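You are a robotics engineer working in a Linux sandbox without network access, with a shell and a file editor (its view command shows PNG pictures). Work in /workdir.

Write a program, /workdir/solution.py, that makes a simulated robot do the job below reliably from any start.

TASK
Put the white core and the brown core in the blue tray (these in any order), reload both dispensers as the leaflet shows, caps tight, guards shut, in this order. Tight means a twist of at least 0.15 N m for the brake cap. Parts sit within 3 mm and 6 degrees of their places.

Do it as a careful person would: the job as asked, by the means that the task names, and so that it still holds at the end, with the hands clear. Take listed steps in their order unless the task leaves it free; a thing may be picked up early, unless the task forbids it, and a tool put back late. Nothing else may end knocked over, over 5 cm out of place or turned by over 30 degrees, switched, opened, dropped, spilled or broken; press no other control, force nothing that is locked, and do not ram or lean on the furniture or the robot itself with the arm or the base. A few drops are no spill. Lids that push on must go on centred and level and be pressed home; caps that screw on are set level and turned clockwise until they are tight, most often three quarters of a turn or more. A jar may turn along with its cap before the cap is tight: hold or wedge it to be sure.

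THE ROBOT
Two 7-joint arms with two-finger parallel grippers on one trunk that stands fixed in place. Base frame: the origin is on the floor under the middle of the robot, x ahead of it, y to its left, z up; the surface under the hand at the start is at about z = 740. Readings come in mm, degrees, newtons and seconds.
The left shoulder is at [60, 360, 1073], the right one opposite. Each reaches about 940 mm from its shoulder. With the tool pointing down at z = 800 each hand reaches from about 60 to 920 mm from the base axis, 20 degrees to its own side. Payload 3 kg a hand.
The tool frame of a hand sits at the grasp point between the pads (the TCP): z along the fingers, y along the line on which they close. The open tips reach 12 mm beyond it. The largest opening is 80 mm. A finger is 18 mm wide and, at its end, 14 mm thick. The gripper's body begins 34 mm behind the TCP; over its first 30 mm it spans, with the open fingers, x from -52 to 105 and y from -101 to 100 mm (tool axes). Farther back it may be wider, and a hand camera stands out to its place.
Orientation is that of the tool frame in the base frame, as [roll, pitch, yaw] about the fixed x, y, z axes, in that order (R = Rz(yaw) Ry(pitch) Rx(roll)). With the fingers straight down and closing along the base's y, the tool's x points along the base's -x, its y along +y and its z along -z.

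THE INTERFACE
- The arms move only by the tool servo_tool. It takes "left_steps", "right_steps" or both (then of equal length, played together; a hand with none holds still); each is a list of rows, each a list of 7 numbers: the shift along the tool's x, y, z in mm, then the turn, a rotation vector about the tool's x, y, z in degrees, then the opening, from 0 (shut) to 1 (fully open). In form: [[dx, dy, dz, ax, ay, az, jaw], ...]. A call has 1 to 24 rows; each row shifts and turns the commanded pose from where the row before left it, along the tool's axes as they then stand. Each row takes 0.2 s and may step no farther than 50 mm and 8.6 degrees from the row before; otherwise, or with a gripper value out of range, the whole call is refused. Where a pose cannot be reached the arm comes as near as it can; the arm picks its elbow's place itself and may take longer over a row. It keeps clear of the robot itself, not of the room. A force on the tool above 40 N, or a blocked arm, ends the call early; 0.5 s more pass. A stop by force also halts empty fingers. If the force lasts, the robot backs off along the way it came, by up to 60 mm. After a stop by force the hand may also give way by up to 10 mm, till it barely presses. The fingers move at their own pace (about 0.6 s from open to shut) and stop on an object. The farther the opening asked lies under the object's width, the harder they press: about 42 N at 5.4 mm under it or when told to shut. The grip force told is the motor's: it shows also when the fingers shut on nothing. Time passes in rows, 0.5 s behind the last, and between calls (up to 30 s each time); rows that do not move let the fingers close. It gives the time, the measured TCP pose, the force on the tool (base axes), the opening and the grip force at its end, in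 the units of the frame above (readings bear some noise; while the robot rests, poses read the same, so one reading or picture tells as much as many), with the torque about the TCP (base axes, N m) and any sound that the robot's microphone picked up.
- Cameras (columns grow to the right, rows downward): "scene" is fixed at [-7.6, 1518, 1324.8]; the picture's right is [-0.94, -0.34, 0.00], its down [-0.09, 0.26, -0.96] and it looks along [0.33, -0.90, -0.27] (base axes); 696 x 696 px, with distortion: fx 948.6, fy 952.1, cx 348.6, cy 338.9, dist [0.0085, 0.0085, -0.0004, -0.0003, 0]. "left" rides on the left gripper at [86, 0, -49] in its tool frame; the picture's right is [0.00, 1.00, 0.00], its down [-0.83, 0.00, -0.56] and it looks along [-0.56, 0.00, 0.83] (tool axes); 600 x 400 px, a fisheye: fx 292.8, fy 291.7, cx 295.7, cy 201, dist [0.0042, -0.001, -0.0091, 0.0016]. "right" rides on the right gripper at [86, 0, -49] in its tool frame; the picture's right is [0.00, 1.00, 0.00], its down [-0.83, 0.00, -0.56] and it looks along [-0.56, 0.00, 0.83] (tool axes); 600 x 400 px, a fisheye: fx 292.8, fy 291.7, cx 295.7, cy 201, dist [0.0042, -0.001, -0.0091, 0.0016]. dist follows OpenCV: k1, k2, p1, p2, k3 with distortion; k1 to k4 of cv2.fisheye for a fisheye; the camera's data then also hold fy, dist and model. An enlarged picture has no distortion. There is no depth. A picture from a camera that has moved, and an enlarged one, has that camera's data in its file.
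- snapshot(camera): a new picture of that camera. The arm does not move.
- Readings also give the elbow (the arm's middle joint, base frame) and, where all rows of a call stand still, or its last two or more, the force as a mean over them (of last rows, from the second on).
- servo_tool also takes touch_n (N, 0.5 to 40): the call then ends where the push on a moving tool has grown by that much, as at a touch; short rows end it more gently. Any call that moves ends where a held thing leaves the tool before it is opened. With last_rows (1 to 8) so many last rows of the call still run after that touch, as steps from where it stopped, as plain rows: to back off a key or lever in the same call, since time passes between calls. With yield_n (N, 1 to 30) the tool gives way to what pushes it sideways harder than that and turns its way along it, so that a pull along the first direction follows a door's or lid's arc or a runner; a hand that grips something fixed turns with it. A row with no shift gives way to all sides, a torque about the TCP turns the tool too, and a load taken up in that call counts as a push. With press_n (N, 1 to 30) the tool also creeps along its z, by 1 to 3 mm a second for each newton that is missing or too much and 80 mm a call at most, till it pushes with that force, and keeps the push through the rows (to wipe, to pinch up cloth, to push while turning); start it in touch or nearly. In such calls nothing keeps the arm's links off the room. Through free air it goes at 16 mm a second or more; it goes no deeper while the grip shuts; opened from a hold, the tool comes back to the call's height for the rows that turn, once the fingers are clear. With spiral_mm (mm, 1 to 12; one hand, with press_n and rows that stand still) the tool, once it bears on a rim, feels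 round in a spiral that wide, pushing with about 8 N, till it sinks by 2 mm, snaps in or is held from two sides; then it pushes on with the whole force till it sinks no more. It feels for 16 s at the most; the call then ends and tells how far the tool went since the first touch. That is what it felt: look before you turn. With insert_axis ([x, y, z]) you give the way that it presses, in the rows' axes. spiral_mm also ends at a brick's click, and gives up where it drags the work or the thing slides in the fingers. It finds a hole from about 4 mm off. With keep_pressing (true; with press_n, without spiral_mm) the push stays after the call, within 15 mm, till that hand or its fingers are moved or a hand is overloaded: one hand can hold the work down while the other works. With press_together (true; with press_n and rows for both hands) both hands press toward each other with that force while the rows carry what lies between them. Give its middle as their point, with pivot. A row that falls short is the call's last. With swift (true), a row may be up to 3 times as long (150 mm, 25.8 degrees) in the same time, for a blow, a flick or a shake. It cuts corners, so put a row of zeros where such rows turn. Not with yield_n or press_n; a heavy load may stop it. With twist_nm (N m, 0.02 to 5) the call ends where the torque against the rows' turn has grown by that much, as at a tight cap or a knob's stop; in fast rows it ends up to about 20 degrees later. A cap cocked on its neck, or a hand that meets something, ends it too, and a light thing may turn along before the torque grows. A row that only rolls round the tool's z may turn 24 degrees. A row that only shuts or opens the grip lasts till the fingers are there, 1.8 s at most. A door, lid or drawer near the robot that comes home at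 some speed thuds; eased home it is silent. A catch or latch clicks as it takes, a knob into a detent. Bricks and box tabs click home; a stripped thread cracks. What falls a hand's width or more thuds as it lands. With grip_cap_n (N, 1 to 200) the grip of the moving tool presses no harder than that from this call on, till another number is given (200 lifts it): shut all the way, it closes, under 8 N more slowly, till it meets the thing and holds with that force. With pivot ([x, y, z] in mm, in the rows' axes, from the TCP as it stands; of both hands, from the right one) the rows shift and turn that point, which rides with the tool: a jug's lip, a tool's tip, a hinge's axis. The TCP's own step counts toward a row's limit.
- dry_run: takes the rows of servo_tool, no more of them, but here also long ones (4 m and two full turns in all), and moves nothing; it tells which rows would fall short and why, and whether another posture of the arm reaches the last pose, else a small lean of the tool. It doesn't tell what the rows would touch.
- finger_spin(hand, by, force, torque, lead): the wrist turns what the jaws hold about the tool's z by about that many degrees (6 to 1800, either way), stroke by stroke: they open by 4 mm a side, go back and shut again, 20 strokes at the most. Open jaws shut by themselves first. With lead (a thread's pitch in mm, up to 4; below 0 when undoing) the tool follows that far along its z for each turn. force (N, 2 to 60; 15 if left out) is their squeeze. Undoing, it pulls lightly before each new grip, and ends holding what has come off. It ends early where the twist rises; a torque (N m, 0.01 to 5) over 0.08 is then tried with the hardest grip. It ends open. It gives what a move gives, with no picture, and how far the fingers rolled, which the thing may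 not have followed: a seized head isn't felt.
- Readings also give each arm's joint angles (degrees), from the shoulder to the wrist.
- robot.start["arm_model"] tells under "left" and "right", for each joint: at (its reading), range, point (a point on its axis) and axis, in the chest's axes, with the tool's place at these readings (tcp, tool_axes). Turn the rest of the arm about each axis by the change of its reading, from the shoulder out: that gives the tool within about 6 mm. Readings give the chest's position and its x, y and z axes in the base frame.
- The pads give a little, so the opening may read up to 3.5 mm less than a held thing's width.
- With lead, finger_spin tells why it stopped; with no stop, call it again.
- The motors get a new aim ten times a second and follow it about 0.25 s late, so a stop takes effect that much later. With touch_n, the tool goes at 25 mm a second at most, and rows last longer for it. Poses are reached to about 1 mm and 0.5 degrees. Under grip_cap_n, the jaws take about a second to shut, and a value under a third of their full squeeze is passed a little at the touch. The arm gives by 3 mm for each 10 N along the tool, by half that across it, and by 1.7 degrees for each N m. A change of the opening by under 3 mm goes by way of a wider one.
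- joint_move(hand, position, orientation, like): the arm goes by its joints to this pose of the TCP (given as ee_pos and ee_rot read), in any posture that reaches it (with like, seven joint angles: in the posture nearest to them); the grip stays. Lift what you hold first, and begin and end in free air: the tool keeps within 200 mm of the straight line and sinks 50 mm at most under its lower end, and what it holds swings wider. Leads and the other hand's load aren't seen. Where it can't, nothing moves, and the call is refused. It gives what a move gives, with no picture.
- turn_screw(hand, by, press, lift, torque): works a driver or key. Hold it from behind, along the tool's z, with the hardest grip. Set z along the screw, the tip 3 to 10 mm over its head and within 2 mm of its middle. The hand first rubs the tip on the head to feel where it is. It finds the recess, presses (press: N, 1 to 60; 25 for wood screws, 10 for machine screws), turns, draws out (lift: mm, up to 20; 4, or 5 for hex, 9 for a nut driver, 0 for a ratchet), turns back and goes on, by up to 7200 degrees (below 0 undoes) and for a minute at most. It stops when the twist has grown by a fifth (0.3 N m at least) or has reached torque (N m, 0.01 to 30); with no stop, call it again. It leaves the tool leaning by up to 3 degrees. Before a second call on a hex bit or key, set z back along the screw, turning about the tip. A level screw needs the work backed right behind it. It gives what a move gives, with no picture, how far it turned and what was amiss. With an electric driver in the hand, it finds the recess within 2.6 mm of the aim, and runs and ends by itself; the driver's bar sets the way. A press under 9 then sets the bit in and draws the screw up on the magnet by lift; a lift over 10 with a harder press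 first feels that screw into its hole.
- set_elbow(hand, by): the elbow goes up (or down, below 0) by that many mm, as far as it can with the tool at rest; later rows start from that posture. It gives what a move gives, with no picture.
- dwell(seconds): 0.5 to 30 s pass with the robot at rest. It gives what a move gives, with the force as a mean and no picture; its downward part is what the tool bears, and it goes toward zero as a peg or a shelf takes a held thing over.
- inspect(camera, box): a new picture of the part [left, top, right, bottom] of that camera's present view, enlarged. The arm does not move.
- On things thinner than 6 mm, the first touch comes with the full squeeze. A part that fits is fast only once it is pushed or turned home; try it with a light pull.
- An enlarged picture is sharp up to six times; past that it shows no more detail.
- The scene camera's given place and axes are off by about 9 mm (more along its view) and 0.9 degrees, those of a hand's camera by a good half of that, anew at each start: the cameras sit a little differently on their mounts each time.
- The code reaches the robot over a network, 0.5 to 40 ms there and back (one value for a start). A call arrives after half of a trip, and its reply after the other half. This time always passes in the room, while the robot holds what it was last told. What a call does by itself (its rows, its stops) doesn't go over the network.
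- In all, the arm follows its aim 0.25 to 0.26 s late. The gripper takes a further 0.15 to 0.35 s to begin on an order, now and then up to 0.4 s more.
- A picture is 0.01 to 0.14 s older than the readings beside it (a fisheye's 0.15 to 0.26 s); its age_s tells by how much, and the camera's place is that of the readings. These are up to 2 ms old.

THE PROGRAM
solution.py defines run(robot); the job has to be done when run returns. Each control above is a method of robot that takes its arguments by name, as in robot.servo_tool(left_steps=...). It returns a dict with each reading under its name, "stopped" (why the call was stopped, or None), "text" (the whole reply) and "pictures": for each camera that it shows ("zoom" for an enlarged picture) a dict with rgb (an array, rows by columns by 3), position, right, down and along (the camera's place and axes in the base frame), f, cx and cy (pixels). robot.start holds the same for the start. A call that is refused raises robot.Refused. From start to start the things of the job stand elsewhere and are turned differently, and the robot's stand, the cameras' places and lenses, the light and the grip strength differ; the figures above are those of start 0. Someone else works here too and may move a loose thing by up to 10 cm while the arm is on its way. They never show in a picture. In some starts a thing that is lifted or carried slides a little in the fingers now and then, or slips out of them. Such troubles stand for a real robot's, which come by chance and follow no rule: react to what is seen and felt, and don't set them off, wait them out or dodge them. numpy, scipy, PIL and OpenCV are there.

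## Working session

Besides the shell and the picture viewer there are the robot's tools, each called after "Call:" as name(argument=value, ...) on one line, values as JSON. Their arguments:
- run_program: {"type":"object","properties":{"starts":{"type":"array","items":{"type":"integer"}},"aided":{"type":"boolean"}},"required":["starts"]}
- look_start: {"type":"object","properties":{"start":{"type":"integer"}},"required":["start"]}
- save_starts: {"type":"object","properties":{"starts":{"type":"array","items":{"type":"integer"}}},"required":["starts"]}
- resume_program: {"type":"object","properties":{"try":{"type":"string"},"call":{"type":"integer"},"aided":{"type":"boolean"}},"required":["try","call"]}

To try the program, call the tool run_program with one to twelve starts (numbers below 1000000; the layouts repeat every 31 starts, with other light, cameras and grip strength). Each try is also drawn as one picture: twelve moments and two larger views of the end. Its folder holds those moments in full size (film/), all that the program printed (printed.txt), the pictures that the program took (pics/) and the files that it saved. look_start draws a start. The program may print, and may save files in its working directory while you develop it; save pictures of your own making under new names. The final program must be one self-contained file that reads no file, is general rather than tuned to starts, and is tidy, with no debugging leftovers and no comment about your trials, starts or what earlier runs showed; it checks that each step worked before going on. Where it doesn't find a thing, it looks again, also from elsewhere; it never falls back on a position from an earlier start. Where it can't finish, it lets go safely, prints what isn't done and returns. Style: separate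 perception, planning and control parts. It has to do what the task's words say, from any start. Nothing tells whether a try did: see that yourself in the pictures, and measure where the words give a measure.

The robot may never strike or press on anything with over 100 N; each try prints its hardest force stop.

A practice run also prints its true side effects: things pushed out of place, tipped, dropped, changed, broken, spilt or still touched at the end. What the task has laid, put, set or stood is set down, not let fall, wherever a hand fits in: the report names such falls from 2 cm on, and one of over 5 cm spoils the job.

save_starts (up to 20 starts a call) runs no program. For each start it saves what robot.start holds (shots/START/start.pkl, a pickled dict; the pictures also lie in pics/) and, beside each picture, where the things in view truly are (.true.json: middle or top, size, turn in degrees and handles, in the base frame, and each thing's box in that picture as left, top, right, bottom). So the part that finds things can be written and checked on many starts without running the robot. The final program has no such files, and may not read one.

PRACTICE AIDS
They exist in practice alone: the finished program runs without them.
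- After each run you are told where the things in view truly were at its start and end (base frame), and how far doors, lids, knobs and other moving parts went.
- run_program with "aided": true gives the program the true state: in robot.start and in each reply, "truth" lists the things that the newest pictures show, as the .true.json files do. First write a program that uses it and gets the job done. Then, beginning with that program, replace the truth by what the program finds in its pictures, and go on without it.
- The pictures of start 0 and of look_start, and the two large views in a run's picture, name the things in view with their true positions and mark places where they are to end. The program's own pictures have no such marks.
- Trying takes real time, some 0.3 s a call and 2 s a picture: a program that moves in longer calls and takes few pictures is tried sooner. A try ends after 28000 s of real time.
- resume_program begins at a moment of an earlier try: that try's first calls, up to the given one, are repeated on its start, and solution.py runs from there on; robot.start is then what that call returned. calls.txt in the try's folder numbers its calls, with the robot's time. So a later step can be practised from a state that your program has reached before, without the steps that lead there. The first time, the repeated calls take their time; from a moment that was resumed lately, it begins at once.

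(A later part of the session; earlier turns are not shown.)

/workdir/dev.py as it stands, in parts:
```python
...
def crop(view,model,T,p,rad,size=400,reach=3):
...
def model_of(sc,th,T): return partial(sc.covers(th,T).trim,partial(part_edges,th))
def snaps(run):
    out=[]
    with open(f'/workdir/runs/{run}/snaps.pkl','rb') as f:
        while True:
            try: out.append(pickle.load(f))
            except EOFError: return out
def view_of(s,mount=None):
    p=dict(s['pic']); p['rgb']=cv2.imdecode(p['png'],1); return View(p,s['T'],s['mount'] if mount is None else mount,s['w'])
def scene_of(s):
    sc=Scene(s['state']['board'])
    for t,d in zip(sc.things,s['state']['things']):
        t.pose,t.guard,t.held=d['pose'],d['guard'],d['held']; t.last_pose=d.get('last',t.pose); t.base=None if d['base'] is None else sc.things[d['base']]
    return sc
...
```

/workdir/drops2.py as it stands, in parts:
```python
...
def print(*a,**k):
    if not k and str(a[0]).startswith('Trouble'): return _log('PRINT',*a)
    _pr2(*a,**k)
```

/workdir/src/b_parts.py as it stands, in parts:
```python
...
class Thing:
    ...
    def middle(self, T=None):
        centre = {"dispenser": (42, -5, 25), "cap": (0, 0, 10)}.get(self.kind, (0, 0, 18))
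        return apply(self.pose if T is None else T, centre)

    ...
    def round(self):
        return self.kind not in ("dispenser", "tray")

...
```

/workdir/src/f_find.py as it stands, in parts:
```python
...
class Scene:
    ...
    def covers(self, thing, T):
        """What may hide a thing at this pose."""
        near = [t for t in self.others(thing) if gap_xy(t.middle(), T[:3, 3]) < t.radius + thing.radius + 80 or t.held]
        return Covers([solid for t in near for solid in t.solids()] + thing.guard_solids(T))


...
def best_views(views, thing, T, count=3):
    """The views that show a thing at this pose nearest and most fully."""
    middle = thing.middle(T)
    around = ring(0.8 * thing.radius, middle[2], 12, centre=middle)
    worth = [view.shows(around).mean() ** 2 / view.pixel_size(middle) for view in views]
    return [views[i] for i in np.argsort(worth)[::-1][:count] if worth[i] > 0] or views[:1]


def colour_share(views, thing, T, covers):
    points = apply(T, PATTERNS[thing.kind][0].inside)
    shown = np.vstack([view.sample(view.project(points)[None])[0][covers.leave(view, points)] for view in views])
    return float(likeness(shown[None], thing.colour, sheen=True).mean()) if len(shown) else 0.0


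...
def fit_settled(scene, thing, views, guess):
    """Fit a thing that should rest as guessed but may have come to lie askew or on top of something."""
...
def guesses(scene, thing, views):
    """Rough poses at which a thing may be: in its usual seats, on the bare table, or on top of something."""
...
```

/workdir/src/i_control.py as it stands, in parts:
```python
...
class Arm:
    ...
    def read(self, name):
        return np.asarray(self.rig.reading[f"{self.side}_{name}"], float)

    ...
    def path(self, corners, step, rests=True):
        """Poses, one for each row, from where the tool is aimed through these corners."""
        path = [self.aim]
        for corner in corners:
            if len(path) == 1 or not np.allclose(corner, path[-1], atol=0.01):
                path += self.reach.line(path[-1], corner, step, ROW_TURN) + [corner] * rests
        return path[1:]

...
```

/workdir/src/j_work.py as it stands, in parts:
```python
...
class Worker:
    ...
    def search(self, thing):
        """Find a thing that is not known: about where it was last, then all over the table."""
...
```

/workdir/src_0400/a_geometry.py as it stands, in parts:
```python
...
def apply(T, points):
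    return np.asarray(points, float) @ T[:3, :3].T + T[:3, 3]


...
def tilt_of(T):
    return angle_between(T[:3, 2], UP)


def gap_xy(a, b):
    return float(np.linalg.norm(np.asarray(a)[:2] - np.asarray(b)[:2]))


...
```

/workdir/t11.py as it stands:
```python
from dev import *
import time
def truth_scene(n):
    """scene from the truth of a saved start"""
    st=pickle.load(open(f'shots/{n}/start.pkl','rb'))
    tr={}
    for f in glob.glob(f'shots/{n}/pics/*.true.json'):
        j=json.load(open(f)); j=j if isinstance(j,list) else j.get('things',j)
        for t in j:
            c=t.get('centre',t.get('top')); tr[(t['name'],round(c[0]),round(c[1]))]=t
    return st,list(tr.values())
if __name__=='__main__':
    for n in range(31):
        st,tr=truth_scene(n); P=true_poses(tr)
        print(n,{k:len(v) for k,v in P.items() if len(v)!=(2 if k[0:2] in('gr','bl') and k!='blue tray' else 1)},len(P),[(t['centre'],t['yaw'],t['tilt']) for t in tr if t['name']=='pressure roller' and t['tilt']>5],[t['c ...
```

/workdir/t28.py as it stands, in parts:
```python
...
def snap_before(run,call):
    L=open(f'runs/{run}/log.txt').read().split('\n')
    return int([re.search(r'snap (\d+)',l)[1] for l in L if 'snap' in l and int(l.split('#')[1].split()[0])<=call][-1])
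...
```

```bash
cd /workdir && cat dbg.py drops2.py dev.py ev.sh lg.sh tr.sh t28.py t42.py t37.py t43.py t53.py ed.py
```

```text
# ------------------------------------------------------------------ development log
import pickle as _pk, time as _tm, traceback as _tb, copy as _cp
np.set_printoptions(precision=1, suppress=True, linewidth=250)
class _D: t=0.0; truth=None; n=0; calls=0; worker=None; depth=0
def _log(*a):
    with open('log.txt','a') as f: print(f'{_D.t:6.1f} #{_D.calls:<4}'+' '*_D.depth,*a,file=f)
_NAME={'dispenser':'{} hand dispenser','core':'{} core','roll':'{} refill roll','cap':'brake cap','roller':'pressure roller','tray':'scrap tray'}
def _err(th):
    if th.pose is None: return f'{th}: NONE'
    s=f'{th}: {th.pose[:3,3]} yaw {yaw_of(th.pose):.1f} tilt {tilt_of(th.pose):.1f}'+(f' guard {th.guard:.0f}' if th.guard is not None else '')
    c={'dispenser':(44.2,0,25),'cap':(0,0,11.5),'tray':(0,0,15),'roll':(0,0,17.5)}.get(th.kind,(0,0,18)); p=apply(th.pose,c)
    L=[t for t in _D.truth or [] if t['name']==_NAME[th.kind].format(th.colour)]
    if L:
        t=min(L,key=lambda t:gap_xy(t.get('centre',t.get('top')),p)); q=np.array(t.get('centre',t.get('top')),float)
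        s+=f" | err {p-q} true tilt {t.get('tilt')}"+(f" yaw err {wrap(yaw_of(th.pose)-t['yaw']-90):.1f}" if th.kind=='dispenser' else '')
    return s
_call=Rig.call
def _c(self,control,**a):
    _D.calls+=1
    try: return _call(self,control,**a)
    finally:
        r=self.reading; _D.t=r['time']; _D.truth=r.get('truth',_D.truth)
        side=a.get('hand') or ('left' if 'left_steps' in a else 'right')
        o={k:v for k,v in a.items() if not k.endswith('steps') and k!='hand'}
        if control!='dwell': _log('.',side[0].upper(),control[:5],len(a.get(side+'_steps',[])),o or '',np.array(r[side+'_ee_pos']),np.array(r[side+'_ee_rot']),'F',np.array(r[side+'_contact_force']),'w',r[side+'_width'],'J',np.array(r[side+'_joint angles'])[:3].astype(int),r['stopped'] or '',r['text'].split('time:')[0] if control=='finger_spin' else '',*[l for l in r['text'].split('\n') if 'sound' in l.lower() or 'heard' in l.lower() or 'microphone' in l.lower()])
Rig.call=_c
def _snap(self):
    self.rig.call('dwell',seconds=0.5); _D.calls+=1
    r=self.rig.robot.snapshot(camera=self.side); picture=r['pictures'][self.side]; _D.truth=r.get('truth',_D.truth)
    v=View(picture,self.pose,self.mount,self.width); v.n=_D.n
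    sc=_D.worker.scene
    state=sc and dict(board=sc.board,things=[dict(pose=t.pose,guard=t.guard,held=t.held,done=t.done,last=t.last_pose,base=None if t.base is None else sc.things.index(t.base)) for t in sc.things])
    pic={k:x for k,x in picture.items() if k!='rgb'}; pic['png']=cv2.imencode('.png',np.asarray(picture['rgb']))[1]
    with open('snaps.pkl','ab') as f: _pk.dump(dict(pic=pic,T=self.pose,mount=self.mount,w=self.width,side=self.side,state=state,truth=r.get('truth'),t=_D.t),f)
    _log('snap',_D.n,self.side); _D.n+=1
    return v
Arm.snapshot=_snap
def _wrap(name):
    f=getattr(Worker,name)
    def g(self,*a,**k):
        _D.worker=self
        _log('>',name,*[x.side if isinstance(x,Arm) else x.name if isinstance(x,Goal) else f'[cost {x.cost:.1f} spare {x.reach.spare(x.pose):.0f} in {len(x.way_in)} open {x.opening}]' if isinstance(x,Plan) and hasattr(x,'reach') else f'[cost {x.cost:.1f} {x.pose[:3,3]} above {x.above}]' if isinstance(x,Plan) else x[:3,3] if isinstance(x,np.ndarray) and x.shape==(4,4) else x for x in a]); _D.depth+=1
        try:
            r=f(self,*a,**k)
            if isinstance(r,bool): _log('=',name,r)
            return r
        except (Trouble,Lost) as e: _log('!',name,type(e).__name__,e); raise
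        finally: _D.depth-=1
    setattr(Worker,name,g)
for _n in 'get_bearings carry pick hand_over make_room set_down lower put_aside empty_hands tighten push_guard look_at_guard'.split():
    if hasattr(Worker,_n): _wrap(_n)
_us=update_scene
def update_scene(scene,views,wanted=(),**k):
    t0=_tm.process_time(); was={t:t.pose for t in scene.things}
    r=_us(scene,views,wanted,**k)
    for t in scene.things:
        if t in wanted or (t.pose is not was[t]): _log('see' if t in wanted else 'SEE-OTHER',_err(t),'' if t.pose is None or was[t] is None else f'moved {t.pose[:3,3]-was[t][:3,3]}')
    if _tm.process_time()-t0>3: _log('cpu',round(_tm.process_time()-t0,1))
    return r
_fih=fit_in_hand
def fit_in_hand(scene,thing,*a):
    f=_fih(scene,thing,*a)
    if f.pose is not None:
        th=_cp.copy(thing); th.pose=f.pose
        _log(f'in hand share {f.share:.2f} n {f.count} moved',f.pose[:3,3]-thing.pose[:3,3],_err(th))
    else: _log('in hand: no fit')
    return f
_ga=guard_angle
def guard_angle(d,views):
    r=_ga(d,views); _log('guard',d,r and round(r,1)); return r
_pr=print
def print(*a,**k):
    if k: return _pr(*a,**k)
    _log('PRINT',*a)
    if not str(a[0]).startswith('Working'): _pr(*a)
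_run=run
def run(robot):
    _D.truth=robot.start.get('truth')
    try: _run(robot)
    except Exception: _log(_tb.format_exc()); raise
    finally: _log('end'); print('time',round(_D.t),'calls',_D.calls,'pictures',_D.n)


# practice only: let go of the load at random moments, often, and skip steps that cannot be mended
_play=Arm.play
class _R: rng=None; n=Counter(); bad=Counter(); skip=set()
def _dropping(self,path,**o):
    if _R.rng is None: _R.rng=np.random.default_rng(int(abs(self.rig.robot.start['left_ee_pos'][0]*1000+self.rig.robot.start['right_ee_pos'][1]*10))+SEED)
    moving=len(path)>4 and distance(path[0],path[-1])>30
    if self.load is not None and not o and moving and self.opening==0 and self.rig.other(self).load is None and _R.rng.random()<len(path)*(RATE.get(self.load.kind,0.03),0.008,0)[min(2,_R.n[self.load])]:
        _R.n[self.load]+=1
        k=int(_R.rng.integers(2,min(len(path)-1,21))); poses=[self.aim]+path[:k+3]; w=(self.width+5)/80
        rows=[[float(v) for v in (*T[:3,3],*rotvec(T[:3,:3]),0 if i<k else w)] for i,T in enumerate([inv(a)@b for a,b in zip(poses,poses[1:])])]
        _log('DROP',self.load,poses[k][:3,3])
        try: self.rig.call('servo_tool',**{self.side+'_steps':rows})
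        finally: self.aim=self.aim_after(poses)
        self.opening=w*80; self.play([self.aim]*3)
        raise Dropped(f'e{self.load}')
    return _play(self,path,**o)
Arm.play=_dropping
SEED=1; RATE={'core':0.015,'dispenser':0.02}
_search=Worker.search
def _s(self,thing):
    if thing in _R.skip: return
    try: _search(self,thing)
    except Lost: _R.skip.add(thing); _pr('SKIP lost',thing); _log('SKIP',thing); raise Trouble('skipped')
Worker.search=_s
_w=Placing.work; _d=Placing.done
def _work(self,worker):
    try: _w(self,worker)
    except Dropped: raise
    except Trouble:
        _R.bad[self]+=1
        if _R.bad[self]>=4: _R.skip.add(self.thing); _pr('SKIP stuck',self.thing); _log('SKIP',self.thing)
        raise
Placing.work=_work
Placing.done=lambda self: self.thing in _R.skip or self.goal.base in _R.skip or _d(self)
_td=Tightening.done
Tightening.done=lambda self: self.placing.thing in _R.skip or self.placing.goal.base in _R.skip or _td(self)
_sd=Shutting.done
Shutting.done=lambda self: self.dispenser in _R.skip or _sd(self)
_pr2=print
def print(*a,**k):
    if not k and str(a[0]).startswith('Trouble'): return _log('PRINT',*a)
    _pr2(*a,**k)
import glob,pickle,json,sys
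for f in sorted(glob.glob('/workdir/src/*.py')): exec(compile(open(f).read(),f,'exec'))
np.set_printoptions(precision=2,suppress=True,linewidth=200)
from mont import mont
def save(name,rgb): cv2.imwrite('/workdir/v/'+name,np.clip(rgb,0,255).astype(np.uint8)[...,::-1])
def bgr(rgb): return np.ascontiguousarray(np.clip(rgb,0,255).astype(np.uint8)[...,::-1])
def loadpic(path):
    d=json.load(open(path.replace('.png','.json'))); d['rgb']=cv2.imread(path)[...,::-1].copy(); return d
def grid(t,every=10,T=None):
    im=bgr(t.rgb); lo=t.low
    for k in (0,1):
        a=np.ceil(lo[k]/every)*every
        while (a-lo[k])/t.step<im.shape[k]:
            i=int(round((a-lo[k])/t.step))
            if k==0: im[i,::4]=255; cv2.putText(im,str(int(a)),(0,i),0,0.35,(0,255,255),1)
            else: im[::4,i]=255; cv2.putText(im,str(int(a)),(i,10),0,0.35,(0,255,255),1)
            a+=every
    return im
def draw(view,model,T,scale=1,reach=4):
    im=cv2.resize(bgr(view.rgb),None,fx=scale,fy=scale,interpolation=cv2.INTER_CUBIC)
    for e in model(T,view):
        if not len(e.points): continue
        px=view.project(apply(T,e.points)); ok=view.shows(apply(T,e.points))
        for u in px[ok]: cv2.circle(im,tuple(int(v) for v in np.round(((u+.5)*scale-.5)*8)),5,(255,0,255),-1,cv2.LINE_AA,3)
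    return im
def freefit(views,modelf,x0,slack,place,camera=None,reaches=(14,10,6,4,3,3)):
    """fit including shape parameters: modelf(x,T,view,ref) -> edges; re-evaluated with frozen topology by finite differences"""
    x=np.array(x0,float); slack=np.array(slack,float)
    for reach in reaches:
        M=[]
        for v in views:
            if camera: v.pose=camera(x,v)
            T=place(x,v)
            for verts_f,kind,cue in modelf(v):
                V=verts_f(x)
                if kind=='hull':
                    idx=cv2.convexHull(v.project(apply(T,V)).astype(np.float32),clockwise=True,returnPoints=False)[:,0]; closed=True
                else: idx=np.arange(len(V)); closed=kind=='loop'
                I,J,F=[],[],[]
                for a,b in zip(idx if closed else idx[:-1],np.roll(idx,-1)):
                    L=np.linalg.norm(V[b]-V[a]); n=max(1,int(L/2))
                    for f in (np.linspace(.7,L-.7,n)/L if n>1 else [.5]): I.append(a);J.append(b);F.append(f)
                I,J,F=np.array(I),np.array(J),np.array(F)[:,None]
                P=V[I]*(1-F)+V[J]*F
                p,u,n,_=find_edges(v,T,Edges(P,P+.2*unit(V[J]-V[I]),cue),reach)
                if not len(p): continue
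                k=np.argmin(np.linalg.norm(p[:,None]-P[None],axis=-1),1)
                M.append((v,verts_f,I[k],J[k],F[k],u,n))
        def res(y):
            out=[];cache={};cc={}
            for v,vf,I,J,F,u,n in M:
                if vf not in cache: cache[vf]=vf(y)
                if id(v) not in cc: cc[id(v)]=(place(y,v),camera(y,v) if camera else None)
                V=cache[vf]; T,c=cc[id(v)]
                out.append(((v.project(apply(T,V[I]*(1-F)+V[J]*F),c)-u)*n).sum(1))
            return np.concatenate(out)
        x=least_squares(lambda y:np.r_[res(y),(y-x0)/slack],x,loss='cauchy',f_scale=max(.6,reach/5),x_scale=slack,max_nfev=40).x
        r=res(x); print(reach,len(r),np.median(np.abs(r)),(np.abs(r)<1.3).mean())
    if camera:
        for v in views: v.pose=camera(x,v)
    return x

def given(p): return pose(p['position'],np.array([p['right'],p['down'],p['along']]).T)
def load(n):
    d=pickle.load(open(f'/workdir/cache/{n}.pkl','rb'))
    views=[View(x['pic'],x['T'],d['mount'][x['h']],x['w']) for x in d['D']]
    return Scene(d['board']),views,d['truth']
ALL=sorted(int(f.split('/')[-1][:-4]) for f in glob.glob('/workdir/cache/*.pkl'))
def true_poses(truth,table=740.0):
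    """name -> list of poses in my frames"""
    out={}; by={}
    for t in truth: by.setdefault(t['name'],[]).append(t)
    for c,core in (('orange','white'),('teal','brown')):
        if c+' hand dispenser' in by and core+' core' in by:
            d=by[c+' hand dispenser'][0]; k=by[core+' core'][0]
            out[c+' dispenser']=[flat(*k['centre'][:2],d['foot_top_z'][0],d['yaw']+90)]
        if core+' core' in by: k=by[core+' core'][0]; out[core+' core']=[flat(*k['centre'][:2],k['foot_top_z'][0])]
    for c in('red','yellow'): out[c+' roll']=[flat(*k['centre'][:2],k['foot_top_z'][0]) for k in by.get(c+' refill roll',[])]
    out['grey cap']=[flat(*k['centre'][:2],k['foot_top_z'][0]) for k in by.get('brake cap',[])]
    out['blue tray']=[flat(*k['top'][:2],740,k['yaw']) for k in by.get('scrap tray',[])]
    out['black roller']=[pose(np.array(k['centre'])-UP*18) for k in by.get('pressure roller',[])]
    return out
def crop(view,model,T,p,rad,size=400,reach=3):
    u=view.project(p); h=rad/view.pixel_size(p); k=size/(2*h)
    M=np.array([[k,0,size/2-k*u[0]],[0,k,size/2-k*u[1]]])
    im=cv2.warpAffine(bgr(view.rgb),M,(size,size),flags=cv2.INTER_CUBIC)
    for e in model(T,view):
        if not len(e.points): continue
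        P=apply(T,e.points)
        for q in view.project(P)[view.shows(P)]: cv2.circle(im,tuple(int(v) for v in np.round((M@[*q,1])*8)),7,(255,0,255),-1,cv2.LINE_AA,3)
        for q in find_edges(view,T,e,reach)[1]: cv2.circle(im,tuple(int(v) for v in np.round((M@[*q,1])*8)),5,(0,255,255),-1,cv2.LINE_AA,3)
    return im
def model_of(sc,th,T): return partial(sc.covers(th,T).trim,partial(part_edges,th))
def snaps(run):
    out=[]
    with open(f'/workdir/runs/{run}/snaps.pkl','rb') as f:
        while True:
            try: out.append(pickle.load(f))
            except EOFError: return out
def view_of(s,mount=None):
    p=dict(s['pic']); p['rgb']=cv2.imdecode(p['png'],1); return View(p,s['T'],s['mount'] if mount is None else mount,s['w'])
def scene_of(s):
    sc=Scene(s['state']['board'])
    for t,d in zip(sc.things,s['state']['things']):
        t.pose,t.guard,t.held=d['pose'],d['guard'],d['held']; t.last_pose=d.get('last',t.pose); t.base=None if d['base'] is None else sc.things[d['base']]
    return sc
def first_views(run):
    S=snaps(run); L=open(f'/workdir/runs/{run}/log.txt').read().split('\n')
    n=sum('snap ' in l for l in L[:next(i for i,l in enumerate(L) if ' see ' in l)])
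    mount={s['side']:s['mount'] for s in S[n:]}
    return Scene(S[n]['state']['board']),[view_of(s,mount[s['side']]) for s in S[:n]],S
#!/bin/sh
# ev.sh RUN... : drops and troubles
for r in "$@"; do echo "== $r"; grep "DROP\|PRINT Trouble\|SKIP\|Stopped\|make_room\|Traceback\|Error" /workdir/runs/$r/log.txt | grep -v "Trouble: e\(the\|mul\)\| ! \|\. [LR] " | sed 's/^ *[0-9.]* //; s/PRINT Trouble://; s/  */ /g; s/the //g; s/\[.*\]//' | cut -c1-60 | tr '\n' ';'; echo; done
#!/bin/sh
# lg.sh RUN FROM TO : compact log between two call numbers
awk -v a=$2 -v b=$3 '{n=substr($2,2)+0} n>=a && n<=b' /workdir/runs/$1/log.txt | sed "s/the force on the tool changed by as much as was asked/TOUCH/; s/; the commanded pose is now the measured one//; s/stopped in row/row/; s/(right hand)://; s/(left hand)://; s/{'touch_n': \(.*\)\.0}/t\1/; s/, 'insert_axis': [^}]*//; s/servo //; s/  */ /g" | cut -c1-${4:-230}
#!/bin/sh
# tr.sh RUN PATTERN BEFORE AFTER [k] : log round the k-th match, without plain moves
n=$(grep "$2" /workdir/runs/$1/log.txt | sed -n "${5:-1}p" | sed 's/^[^#]*#\([0-9]*\).*/\1/')
/workdir/lg.sh $1 $((n-$3)) $((n+$4)) 200 | grep -v "^ *[0-9.]* #[0-9]* *\. [LR] [0-9]* \[" | grep -v "guard the\|empty\| ! \|snap \|cpu" | sed 's/ the commanded pose.*//; s/^ *[0-9.]* //; s/true tilt/tt/'
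from dev import *
import re
def snap_before(run,call):
    L=open(f'runs/{run}/log.txt').read().split('\n')
    return int([re.search(r'snap (\d+)',l)[1] for l in L if 'snap' in l and int(l.split('#')[1].split()[0])<=call][-1])
if __name__=='__main__':
  ims=[]
  for run,call in (('030_start4',211),('030_start1',187),('030_start10',199),('030_start10',191)):
    s=snaps(run)[snap_before(run,call)]; v=view_of(s); sc=scene_of(s)
    th=min((t for t in sc.rollers if t.pose is not None),key=lambda t:distance(t.pose,s['T']))
    f=fit_resting(sc,th,[v],th.pose); print(f.share,f.count,colour_share([v],th,th.pose,sc.covers(th,th.pose)))
    ims.append(crop(v,model_of(sc,th,th.pose),th.pose,th.middle(),45,300))
  cv2.imwrite('v/a.png',np.hstack(ims))
from t40 import *
import time
def truth_of(s,th):
    N={'dispenser':'{} hand dispenser','core':'{} core','roll':'{} refill roll','cap':'brake cap','roller':'pressure roller'}
    return [t for t in s['truth'] or [] if t['name']==N[th.kind].format(th.colour)]
for run in sys.argv[1:]:
    S=snaps(run); L=open(f'runs/{run}/log.txt').read().split('\n')
    for k,i in enumerate([i for i,l in enumerate(L) if 'DROP' in l]):
        idx=after_drop(run,k)[:3]; sc=scene_of(S[idx[0]]); views=[view_of(S[j]) for j in idx]
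        lost=[t for t in sc.things if t.pose is None]
        if not lost: continue
        th=lost[0]; t0=time.time(); T=find_thing(sc,th,views)
        tr=[t for j in idx for t in truth_of(S[j],th)]
        if T is None: print(run,th,'NONE',[(t['centre'],t['tilt']) for t in tr][:2]); continue
        p=apply(T,{'dispenser':(44.2,0,30),'cap':(0,0,11.5),'roll':(0,0,17.5)}.get(th.kind,(0,0,18))); t=min(tr,key=lambda t:gap_xy(t['centre'],p))
        f=fit_thing(sc,th,views,T,(1,1,1,1,1,1),(3,))
        print(run,th,'err',p-t['centre'],'tilt',round(tilt_of(T)),t['tilt'],'share',round(f.share,2),round(time.time()-t0,1),'s')
from dev import *
import time
for run in sys.argv[1:]:
    sc,views,S=first_views(run); t0=time.time(); out=[]
    truth=[t for s in S[:len(views)] for t in s['truth']]; P=true_poses(truth)
    update_scene(sc,views,sc.things); t1=time.time()
    for th in sc.things:
        if th.pose is None: out.append(f'NONE {th}'); continue
        f=fit_resting(sc,th,best_views(views,th,th.pose),th.pose)
        L=P[f'{th.colour} {th.kind}']
        e=min(gap_xy(th.middle(),th.middle(T)) for T in L) if L else -1
        out.append(f'{f.share:.2f}'+(f' t{tilt_of(th.pose):.0f}' if tilt_of(th.pose)>.1 else '')+(f' !!{th.kind}{e:.1f}' if e>2 else ''))
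    print(run,'|'.join(out),round(t1-t0),flush=True)
"""t43.py RUN:CALL ... : the three pictures before a call, enlarged round the thing that is sought"""
from t28 import *
rows=[]
for a in sys.argv[1:]:
    run,call,x,y=a.split(':'); S=snaps(run); n=snap_before(run,int(call))
    rows.append(np.hstack([crop(view_of(S[i]),lambda T,v:[],None,np.array([float(x),float(y),765.]),110,380) for i in (n-2,n-1,n)]))
cv2.imwrite('v/a.png',np.vstack(rows))
from t52 import *
def stuck(run,call):
    S=snaps(run); n=snap_before(run,call); sc=scene_of(S[n]); views=[view_of(S[i]) for i in (n-2,n-1,n)]
    th=[t for t in sc.things if t.pose is None][0]; update_scene(sc,views,[th]); return sc,th,views
CASES=(('038_start1',333),('038_start23',253),('038_start23',304),('037_start18',None))
if __name__=='__main__':
  for run,call in CASES:
    if call is None:
        L=open(f'runs/{run}/log.txt').read().split('\n'); call=int([l for l in L if 'see the black' in l and 'tilt 90' in l][0].split('#')[1].split()[0])
    sc,th,views=stuck(run,call); rel=Relief.around(sc,th)
    print(run,call,th.middle(),tilt_of(th.pose),fit_thing(sc,th,views,th.pose,(1,1,0,0,0,1),(3,)).share, [round(d.guard) for d in sc.dispensers])
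    f=fit_thing(sc,th,views,lowest_pose(sc,th,th.pose),(8,8,5,6,6,6),(5,4,3)); print('  askew',th.middle(f.pose),tilt_of(f.pose),f.share)
    for name,P in (('flat',th.pose),('askew',f.pose)):
        th.pose=P; out=[]
        for sign,offset,extra,yaw in product((1,-1),(13,10,7,4,0),(0,10,-10,20),(0,12,-12)):
            fe=sign*P[:3,2]; R=pointing_down(bearing(fe)+yaw,angle_between(fe,UP)-90+extra); T=pose(th.middle()-offset*fe-3*R[:,2],R)
            h=apply(T,hand_points(27)); out.append((round(rel.lift_needed(h,rel.maps[2])+1.2,1),round(rel.lift_needed(h[:1],rel.maps[2])),sign,offset,extra,yaw,round(max(r.spare(T) for r in reaches()))))
        print('  ',name,sorted(out)[:4])
def sub(f,a,b,n=1):
    f='/workdir/'+f; s=open(f).read(); assert s.count(a)>=1,(f,a); open(f,'w').write(s.replace(a,b) if n==0 else s.replace(a,b,n))
def between(f,a,b,new):
    f='/workdir/'+f; s=open(f).read(); i=s.index(a); j=s.index(b,i) if b else len(s); open(f,'w').write(s[:i]+new+s[j:])
A,B,C,D,E,F,G,H,I,J=['src/'+n+'.py' for n in 'a_geometry b_parts c_view d_edges e_looks f_find g_plan h_moves i_control j_work'.split()]
```

```bash
cd /workdir && ./lg.sh 038_start19 195 285 220 | grep "see \|SEE\|DROP\|PRINT\|snap" | sed 's/^ *[0-9.]* //' | head -70
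```

```text
#197 snap 38 right
#197 see the black roller: [ 466.9 -196.6 739.8] yaw 0.0 tilt 0.0 | err [-0.1 0.4 -0.2] true tilt 0 moved [-0.4 -0.1 0. ]
#202 DROP the black roller [ 466.9 -196.6 850. ]
#204 PRINT Trouble: ethe black roller
#208 snap 39 right
#211 snap 40 right
#214 snap 41 right
#214 see the black roller: [392.4 90.8 748.3] yaw -18.9 tilt 90.0 | err [ 26.4 243.9 0.3] true tilt 90 
#219 snap 42 left
#219 see the red roll: [396.8 54.8 739.8] yaw 0.0 tilt 0.0 | err [-0.2 -0.2 0.3] true tilt 0 moved [0.2 0. 0. ]
#219 SEE-OTHER the black roller: [330.1 79.7 739.8] yaw 0.0 tilt 0.0 | err [-52.9 238.7 9.8] true tilt 90 moved [-62.3 -11. -8.5]
#219 PRINT Trouble: things are not where they were
#222 snap 43 left
#225 snap 44 left
#228 snap 45 left
#228 see the red roll: [396.7 54.9 739.8] yaw 0.0 tilt 0.0 | err [-0.3 -0.1 0.3] true tilt 0 
#228 SEE-OTHER the black roller: [ 416.2 -109.1 757.6] yaw 149.3 tilt 87.5 | err [15.5 46.6 10.4] true tilt 90 moved [ 86.1 -188.9 17.8]
#231 snap 46 left
#231 see the yellow roll: [392.7 -86.5 739.8] yaw 0.0 tilt 0.0 | err [ 0.7 -0.5 0.3] true tilt 0 moved [0.4 0.4 0. ]
#231 SEE-OTHER the black roller: [ 477.7 -118.7 748.3] yaw 90.5 tilt 90.0 | err [94.6 58.3 0.3] true tilt 90 moved [61.5 -9.6 -9.3]
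#231 PRINT Trouble: things are not where they were
#235 snap 47 right
#238 snap 48 right
#241 snap 49 right
#241 see the yellow roll: [392.6 -86.8 739.8] yaw 0.0 tilt 0.0 | err [ 0.6 -0.8 0.3] true tilt 0 
#241 SEE-OTHER the black roller: [ 364.5 -156.1 748.3] yaw 7.2 tilt 90.0 | err [-0.6 5.2 0.3] true tilt 90 moved [-113.2 -37.4 0. ]
#244 snap 50 right
#244 see the black roller: [ 363.2 -153.6 748.3] yaw 9.2 tilt 90.0 | err [-2.1 8.2 0.3] true tilt 90 moved [-1.4 2.5 0. ]
#249 DROP the black roller [ 382. -157.7 789. ]
#251 PRINT Trouble: ethe black roller
#255 snap 51 right
#258 snap 52 right
#261 snap 53 right
#261 see the black roller: [ 358.2 -156.4 748.3] yaw 8.7 tilt 90.0 | err [-1. 5.3 0.3] true tilt 90 
#266 snap 54 left
#266 see the yellow roll: [392.8 -86.4 739.8] yaw 0.0 tilt 0.0 | err [ 0.8 -0.4 0.3] true tilt 0 moved [0.2 0.5 0. ]
#266 SEE-OTHER the black roller: [ 478. -138.9 748.3] yaw 90.3 tilt 90.0 | err [100.9 38.1 0.3] true tilt 90 moved [119.7 17.5 0. ]
#266 PRINT Trouble: things are not where they were
#271 snap 55 right
#275 snap 56 right
#278 snap 57 right
#278 see the yellow roll: [392.6 -86.9 739.8] yaw 0.0 tilt 0.0 | err [ 0.6 -0.9 0.3] true tilt 0 
#278 SEE-OTHER the black roller: [400. 90.6 742.5] yaw -1.1 tilt 43.7 | err [ 31.8 240.8 7.5] true tilt 90 moved [-78. 229.4 -5.8]
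#283 snap 58 left
#283 see the red roll: [396.8 54.9 739.8] yaw 0.0 tilt 0.0 | err [-0.2 -0.1 0.3] true tilt 0 moved [0.1 0. 0. ]
```

```bash
cd /workdir && cat t40.py t52.py sim.py | head -150
```

```text
from t28 import *
def after_drop(run,k=-1):
    L=open(f'runs/{run}/log.txt').read().split('\n'); i=[i for i,l in enumerate(L) if 'DROP' in l][k]
    return [int(re.search(r'snap (\d+)',l)[1]) for l in L[i:] if 'snap' in l]
if __name__=='__main__':
    rows=[]
    for run in sys.argv[1:]:
        S=snaps(run); rows.append(np.hstack([cv2.resize(bgr(view_of(S[i]).rgb),None,fx=.7,fy=.7,interpolation=cv2.INTER_AREA) for i in after_drop(run)[:4]]))
    cv2.imwrite('v/a.png',np.vstack(rows))
from t28 import *
import dev
def reaches(): return [Reach(np.array([60.,s*360,1073])) for s in (1,-1)]
def state_after(run,call):
    S=snaps(run); return scene_of(S[snap_before(run,call)+1])
if __name__=='__main__':
    S=snaps('038_start10'); sc=scene_of(S[snap_before('038_start10',535)]); cap=[c for c in sc.caps if c.pose is None][0]
    sc.move(cap,flat(925,344,740)); rel=Relief.around(sc,cap); r=reaches()[0]
    for lean in (20,30,35,40,45,50,55,60,-30,-40):
        hold=pose(GRIPS['cap'].point+UP*(tip_depth(lean)-TIP),pointing_down(0,lean))
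        Ts=tool_poses(cap,[cap.pose],hold); sp=[min(r.spare(T),r.spare(raised(T,72))) for T in Ts]
        i=np.argsort(sp)[::-1][:6]
        print(lean,[(round(tool_yaw(Ts[k])),round(sp[k]),round(min(99,rel.crowding(apply(Ts[k],hand_points(40)))))) for k in i])
"""offline planning check on the true layouts: things are teleported"""
from dev import *
from t11 import truth_scene
import time,os
def board_of(n,st):
    f=f'cache/board{n}.npy'
    if not os.path.exists(f):
        vs=[View(st['pictures'][h],pose(st[h+'_ee_pos'],rot('xyz',st[h+'_ee_rot'])),CAMERA_MOUNT,80) for h in('left','right')]
        np.save(f,find_board(vs))
    b=np.load(f); return flat(43+50*round((b[0,3]-43)/50),15+50*round((b[1,3]-15)/50),752.2)
class R:
    class Refused(Exception): pass
class Dry(Worker):
    log=[]
    def say(s,*a): s.log.append(' '.join(str(x) for x in a))
    def chk(s,arm,T,entry=None):
        rel=Relief.around(s.scene); pts=hand_points(25) if arm.load is None else np.vstack([hand_points(25),skin_points(arm.load.solids(arm.in_hand))])
        if entry is not None:
            L=plan_look(arm.reach,rel,apply(T@arm.in_hand,UP*entry),160,tool_yaw(T),tool_lean(T),pts)
            if L is None: s.say('NOLOOK')
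            else:
                if abs(tool_lean(L)-tool_lean(T))>1: s.say(f'tip{tool_lean(L)-tool_lean(T):.0f}')
                try: s.rt(arm,rel,L,pts); arm.aim=L
                except Trouble: s.say('NOROUTE1')
        h=safe_height(rel,T,pts)
        H=raised(T,max(h-T[2,3],30))
        if rel.at_sill(apply(H,pts)): s.say('SILL')
        if h-T[2,3]>125: s.say(f'HIGH{h-T[2,3]:.0f}')
        if arm.reach.spare(H)<-3: s.say('HOVERSHORT')
        try: s.rt(arm,rel,H,pts)
        except Trouble: s.say('NOROUTE')
        arm.aim=H
    def rt(s,arm,rel,T,pts):
        c=plan_route(arm.reach,rel,arm.aim,T,pts)
        P=[q for a,b in zip(c,c[1:]) for q in arm.reach.line(a,b,12,5)]+c
        if any(rel.at_sill(apply(q,pts)) for q in P): s.say('ROUTESILL')
        g=sum(rel.grazes(apply(q,pts)) for q in P)
        if g: s.say(f'graze{g}')
        sh=min(arm.reach.spare(q) for q in P)
        if sh<-8: s.say(f'ROUTESHORT{sh:.0f}')
    def search(s,t): assert t.pose is not None
    def pick(s,th,plan):
        if plan is None: raise Lost('no pick')
        arm=s.rig.arm_of(plan.reach); T=plan.pose; arm.opening=plan.opening; s.chk(arm,plan.way_in[0])
        arm.load=th; arm.in_hand=inv(T)@th.pose; th.held=True
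        s.say(f'[{arm.side[0].upper()} {th.colour[0]}{th.kind[:3]} l{tilt_of(T@pose(R=rot("x",180))):.0f}'+(f' op{plan.opening}' if plan.opening!=plan.grip.opening else '')+(f' sp{plan.reach.spare(T):.0f}' if plan.reach.spare(T)<10 else '')); return arm
    def hand_over(s,g):
        th=g.load; s.say('lying'); t=s.rig.other(g)
        show,take=plan_handover(s.scene,g.reach,g.in_hand); assert g.reach.spare(show)>0 and t.reach.spare(take)>0
        P=show@g.in_hand
        if P[:3,2]@take[:3,2]>0: P=P@END_OVER_END
        g.load=None; t.load=th; t.in_hand=inv(take)@P; return t
    def set_down(s,arm,goal):
        th=arm.load
        plan=plan_placing(arm.reach,Relief.around(s.scene),th,goal,inv(arm.in_hand))
        if plan is None: return False
        s.chk(arm,plan.pose,goal.entry)
        th.held=False; s.scene.move(th,plan.pose@arm.in_hand); th.guard=th.guard and 72; th.base=goal.base; arm.load=None;
        s.say(f'{"" if goal.name!="a free place" else "via "+str(apply(inv(s.scene.board),th.pose[:3,3]).round()[:2].astype(int))}'+(f' FALL{plan.above}' if plan.above else '')+f' c{plan.cost:.0f}]'); return True
    def empty_hands(s,*a): pass
    def tighten(s,cap):
        p=plan_twist(s.reaches,Relief.around(s.scene,cap),cap); s.say(f'tw{p.reach.side:+.0f} sp{p.reach.spare(p.pose):.0f}'); return True
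    def look_at_guard(s,d): return d.guard<=10
    def push_guard(s,d):
        p=plan_guard_push(s.reaches,s.scene,d,4)
        if p: s.say(f'g{p.reach.side:+.0f} c{p.cost:.0f}'); d.guard=4; return
        p=plan_guard_push(s.reaches,s.scene,d,d.guard-25) or plan_guard_push(s.reaches,s.scene,d,d.guard-10)
        if not p: s.say('NOGUARD',d.guard); d.guard-=6; return
        s.say(f'part{p.reach.side:+.0f} c{p.cost:.0f}'); d.guard-=25
import dev
dev.print=lambda *a,**k: None if str(a[0]).startswith('Working') else __builtins__['print'](*a,**k) if isinstance(__builtins__,dict) else __builtins__.print(*a,**k)
for n in [int(a) for a in sys.argv[1:]]:
    t0=time.time(); st,tr=truth_scene(n); P=true_poses(tr); R.start=st; w=Dry(Rig(R)); w.log=[]; sc=w.scene=Scene(board_of(n,st)); used={}
    for th in sc.things:
        k=f'{th.colour} {th.kind}'; sc.move(th,P[k][used.get(k,0)]); used[k]=used.get(k,0)+1
    for th,t in zip(sc.rollers,[t for t in tr if t['name']=='pressure roller']):
        if t['tilt']>5: sc.move(th,pose(t['centre'],rot('z',t['yaw']+90)@rot('y',t['tilt']))@pose((0,0,-18)))
    try:
        work_through(w,job_steps(sc))
    except (Trouble,Lost) as e: w.say('FAIL',e)
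    print(n,sc.board[:2,3],' '.join(w.log).replace('  ',' '),round(time.time()-t0),flush=True)
```

```bash
cd /workdir && export OMP_NUM_THREADS=1 OPENBLAS_NUM_THREADS=1 && cat > t54.py <<'EOF'
from t28 import *
S=snaps('038_start19')
rows=[]
for idx in ((39,40,41),(47,48,49)):
    rows.append(np.hstack([crop(view_of(S[i]),lambda T,v:[],None,np.array([366.,-155,748.]),70,380) for i in idx]))
cv2.imwrite('v/a.png',np.vstack(rows))
for i in (39,40,41,47,48,49,50): print(i,[(t['centre'],t['yaw'],t['tilt']) for t in S[i]['truth'] if t['name']=='pressure roller'])
EOF
python t54.py
```

```text
39 [([383.0, -159.0, 748.0], -83.0, 90), ([403.0, -223.0, 772.0], -139.0, 0)]
40 [([383.0, -159.0, 748.0], -83.0, 90), ([403.0, -223.0, 772.0], -139.0, 0)]
41 [([383.0, -159.0, 748.0], -83.0, 90), ([403.0, -223.0, 772.0], -139.0, 0)]
47 [([383.0, -159.0, 748.0], -83.0, 90), ([403.0, -223.0, 772.0], -139.0, 0)]
48 [([383.0, -159.0, 748.0], -83.0, 90), ([403.0, -223.0, 772.0], -139.0, 0)]
49 [([383.0, -159.0, 748.0], -83.0, 90), ([403.0, -223.0, 772.0], -139.0, 0)]
50 [([383.0, -159.0, 748.0], -83.0, 90), ([403.0, -223.0, 772.0], -139.0, 0)]
```

View /workdir/v/a.png

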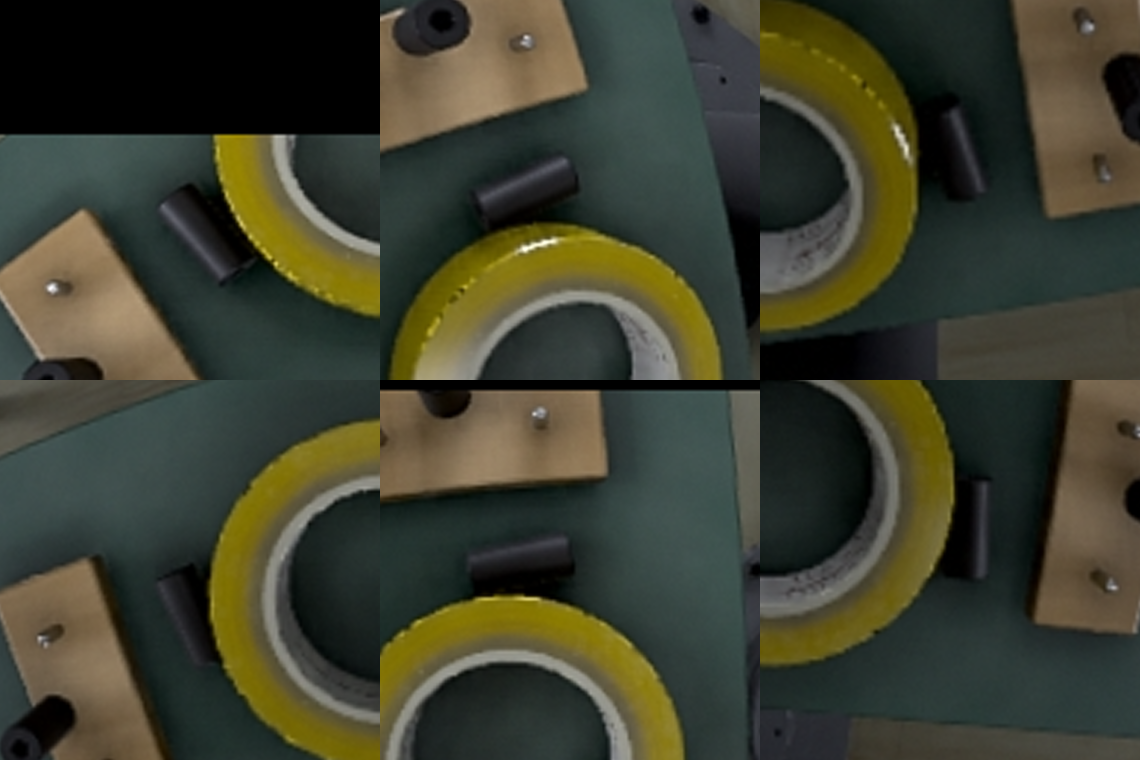

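```bash
cd /workdir && export OMP_NUM_THREADS=1 OPENBLAS_NUM_THREADS=1 && cat > t55.py <<'EOF'
from t28 import *
import time
run,call=sys.argv[1],int(sys.argv[2]); k=int(sys.argv[3]) if len(sys.argv)>3 else 3
S=snaps(run); n=snap_before(run,call); sc=scene_of(S[n]); views=[view_of(S[i]) for i in range(n-k+1,n+1)]
tr={tuple(t['centre']):t for i in range(n-k+1,n+1) for t in S[i]['truth'] if t['name']=='pressure roller'}
print([(t['centre'],t['yaw'],t['tilt']) for t in tr.values()])
print([(str(t),t.middle()) for t in sc.rollers if t.pose is not None])
lost=[t for t in sc.rollers if t.pose is None]
th=lost[0] if lost else min(sc.rollers,key=lambda t:-min(gap_xy(t.middle(),c) for c in tr))
th.pose=None
ims=[]
for g in guesses(sc,th,views):
    vs=best_views(views,th,g,4); f=fit_settled(sc,th,vs,g)
    print(th.middle(g),round(tilt_of(g)),'->',th.middle(f.pose),round(tilt_of(f.pose)),round(f.share,2),f.count,'col',round(colour_share(vs,th,f.pose,sc.covers(th,f.pose)),2))
    if f.share>0.4: ims.append(np.hstack([crop(v,model_of(sc,th,f.pose),f.pose,th.middle(f.pose),35,250) for v in (vs*3)[:3]]))
if ims:
    ims=ims[:8]; ims+= [ims[0]*0]*(len(ims)%2)
    cv2.imwrite('v/a.png',np.vstack([np.hstack(ims[i:i+2]) for i in range(0,len(ims),2)]))
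EOF
python t55.py 038_start19 214
```

```text
[([383.0, -159.0, 748.0], -83.0, 90), ([403.0, -223.0, 772.0], -139.0, 0)]
[('the black roller', array([ 403.16, -223.09,  771.78]))]
[ 387.9  -155.83  757.78] 0 -> [ 385.71 -152.66  757.78] 0 0.45 118 col 0.92
[417.9   54.17 757.78] 0 -> [425.98  60.32 757.78] 0 0.6 33 col 1.0
[ 871.9  -387.83  757.78] 0 -> [ 852.96 -389.1   757.78] 0 0.03 15 col 0.66
[679.9   74.17 769.98] 0 -> [666.55  71.73 769.98] 0 0.29 38 col 0.75
[ 301.9  -499.83  757.78] 0 -> [ 294.1  -516.79  757.78] 0 0.22 54 col 0.67
[ 383.9  -157.83  748.28] 90 -> [ 383.42 -152.98  748.28] 90 0.7 171 col 0.92
[683.9   82.17 760.48] 90 -> [686.98  84.76 745.83] 84 0.61 137 col 0.69
[411.9   64.17 748.28] 90 -> [411.9   64.17 748.28] 90 0.0 0 col 0.98
[677.9  148.17 760.48] 90 -> [680.19 146.7  760.48] 90 0.5 96 col 0.59
[683.9   58.17 760.48] 90 -> [686.55  82.48 746.6 ] 84 0.61 138 col 0.68
[ 387.9  -155.83  757.78] 0 -> [ 385.71 -152.66  757.78] 0 0.45 118 col 0.92
[ 701.9  -487.83  757.78] 0 -> [ 714.55 -496.64  757.78] 0 0.0 22 col 0.0
[ 697.9  -321.83  757.78] 0 -> [ 696.55 -314.19  757.78] 0 0.04 37 col 0.17
[ 635.9  -221.83  769.98] 0 -> [ 632.54 -218.96  769.98] 0 0.0 0 col 0.0
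[ 741.9  -455.83  757.78] 0 -> [ 739.69 -460.91  757.78] 0 0.0 15 col 0.0
[ 383.9  -157.83  748.28] 90 -> [ 383.42 -152.98  748.28] 90 0.7 171 col 0.92
[ 711.9  -495.83  748.28] 90 -> [ 710.84 -485.55  779.67] 80 0.76 53 col 0.98
[ 695.9  -327.83  748.28] 90 -> [ 699.69 -331.15  787.1 ] 88 0.36 89 col 0.37
[ 643.9  -217.83  760.48] 90 -> [ 634.27 -200.93  794.43] 55 0.55 77 col 0.7
[409.9   86.17 748.28] 90 -> [409.43  84.92 748.28] 90 0.84 27 col 1.0
```

View /workdir/v/a.png

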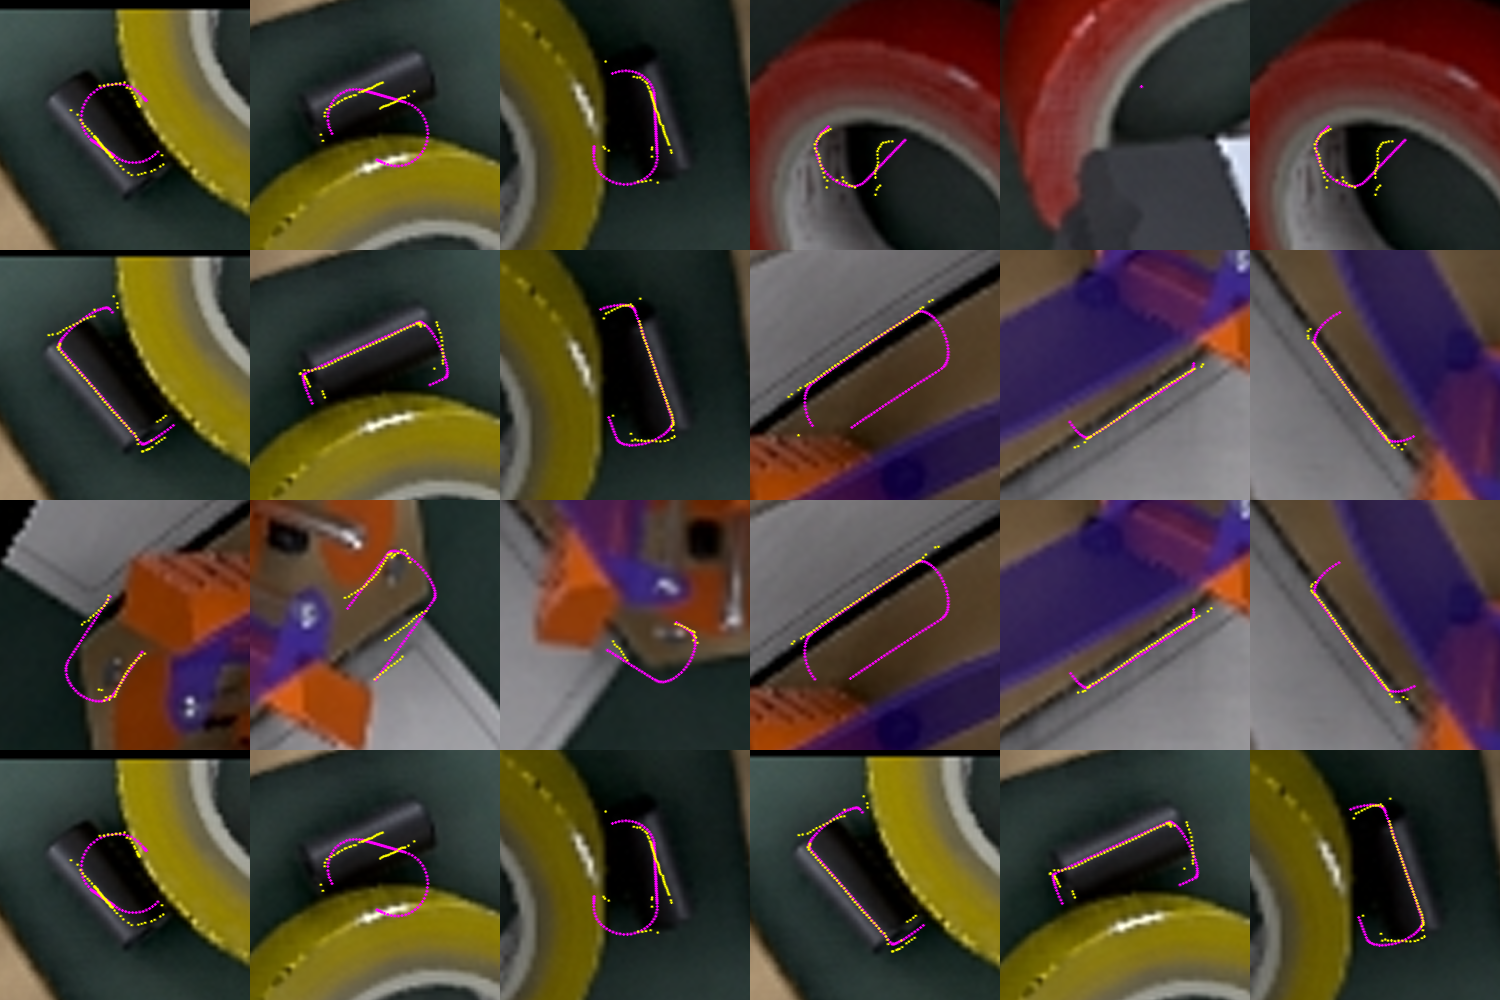

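```bash
cd /workdir && export OMP_NUM_THREADS=1 OPENBLAS_NUM_THREADS=1 && ls runs | sed 's/_start.*//' | sort | uniq -c | tail -12 | tr '\n' ' '; cat > t56.py <<'EOF'
"""collect the searches for a roller (three pictures) with the truth"""
from t28 import *
import os
out=[]
for run in sorted(os.listdir('runs')):
    if run[:3]<'028' or not os.path.exists(f'runs/{run}/snaps.pkl'): continue
    S=snaps(run); L=open(f'runs/{run}/log.txt').read().split('\n'); L=[l for l in L if '#' in l]
    if not S or S[-1]['truth'] is None: continue
    pend=[]; seen=set()
    for l in L:
        if m:=re.search(r'snap (\d+)',l): pend.append(int(m[1]))
        elif ' see ' in l:
            if 'see the black' in l and len(pend)==3 and S[pend[0]]['state'] and 'last' in S[pend[0]]['state']['things'][0]:
                st=S[pend[-1]]['state']['things']
                if sum(d['pose'] is None for d in st[-2:])==1:
                    tr={tuple(t['centre']):t for i in pend for t in S[i]['truth'] if t['name']=='pressure roller'}
                    other=[apply(d['pose'],(0,0,18)) for d in st[-2:] if d['pose'] is not None][0]
                    tr=[t for t in tr.values() if gap_xy(t['centre'],other)>12]
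                    key=tuple(tr[0]['centre']) if tr else None
                    if key not in seen or key is None:
                        seen.add(key); out.append(dict(run=run,call=int(l.split('#')[1].split()[0]),snaps=[S[i] for i in pend],true=tr[0] if tr else None))
            pend=[]
pickle.dump(out,open('cache/rollers.pk','wb'))
print(len(out),sum(o['true'] is None for o in out),Counter(min(90,10*round(o['true']['tilt']/10)) for o in out if o['true']))
EOF
python t56.py
```

```text
      1 027       2 028       4 029      12 030       4 031       1 032      10 033      10 034       1 035       1 036       8 037      10 038 40 0 Counter({0: 23, 90: 12, 80: 2, 60: 1, 20: 1, 10: 1})
```

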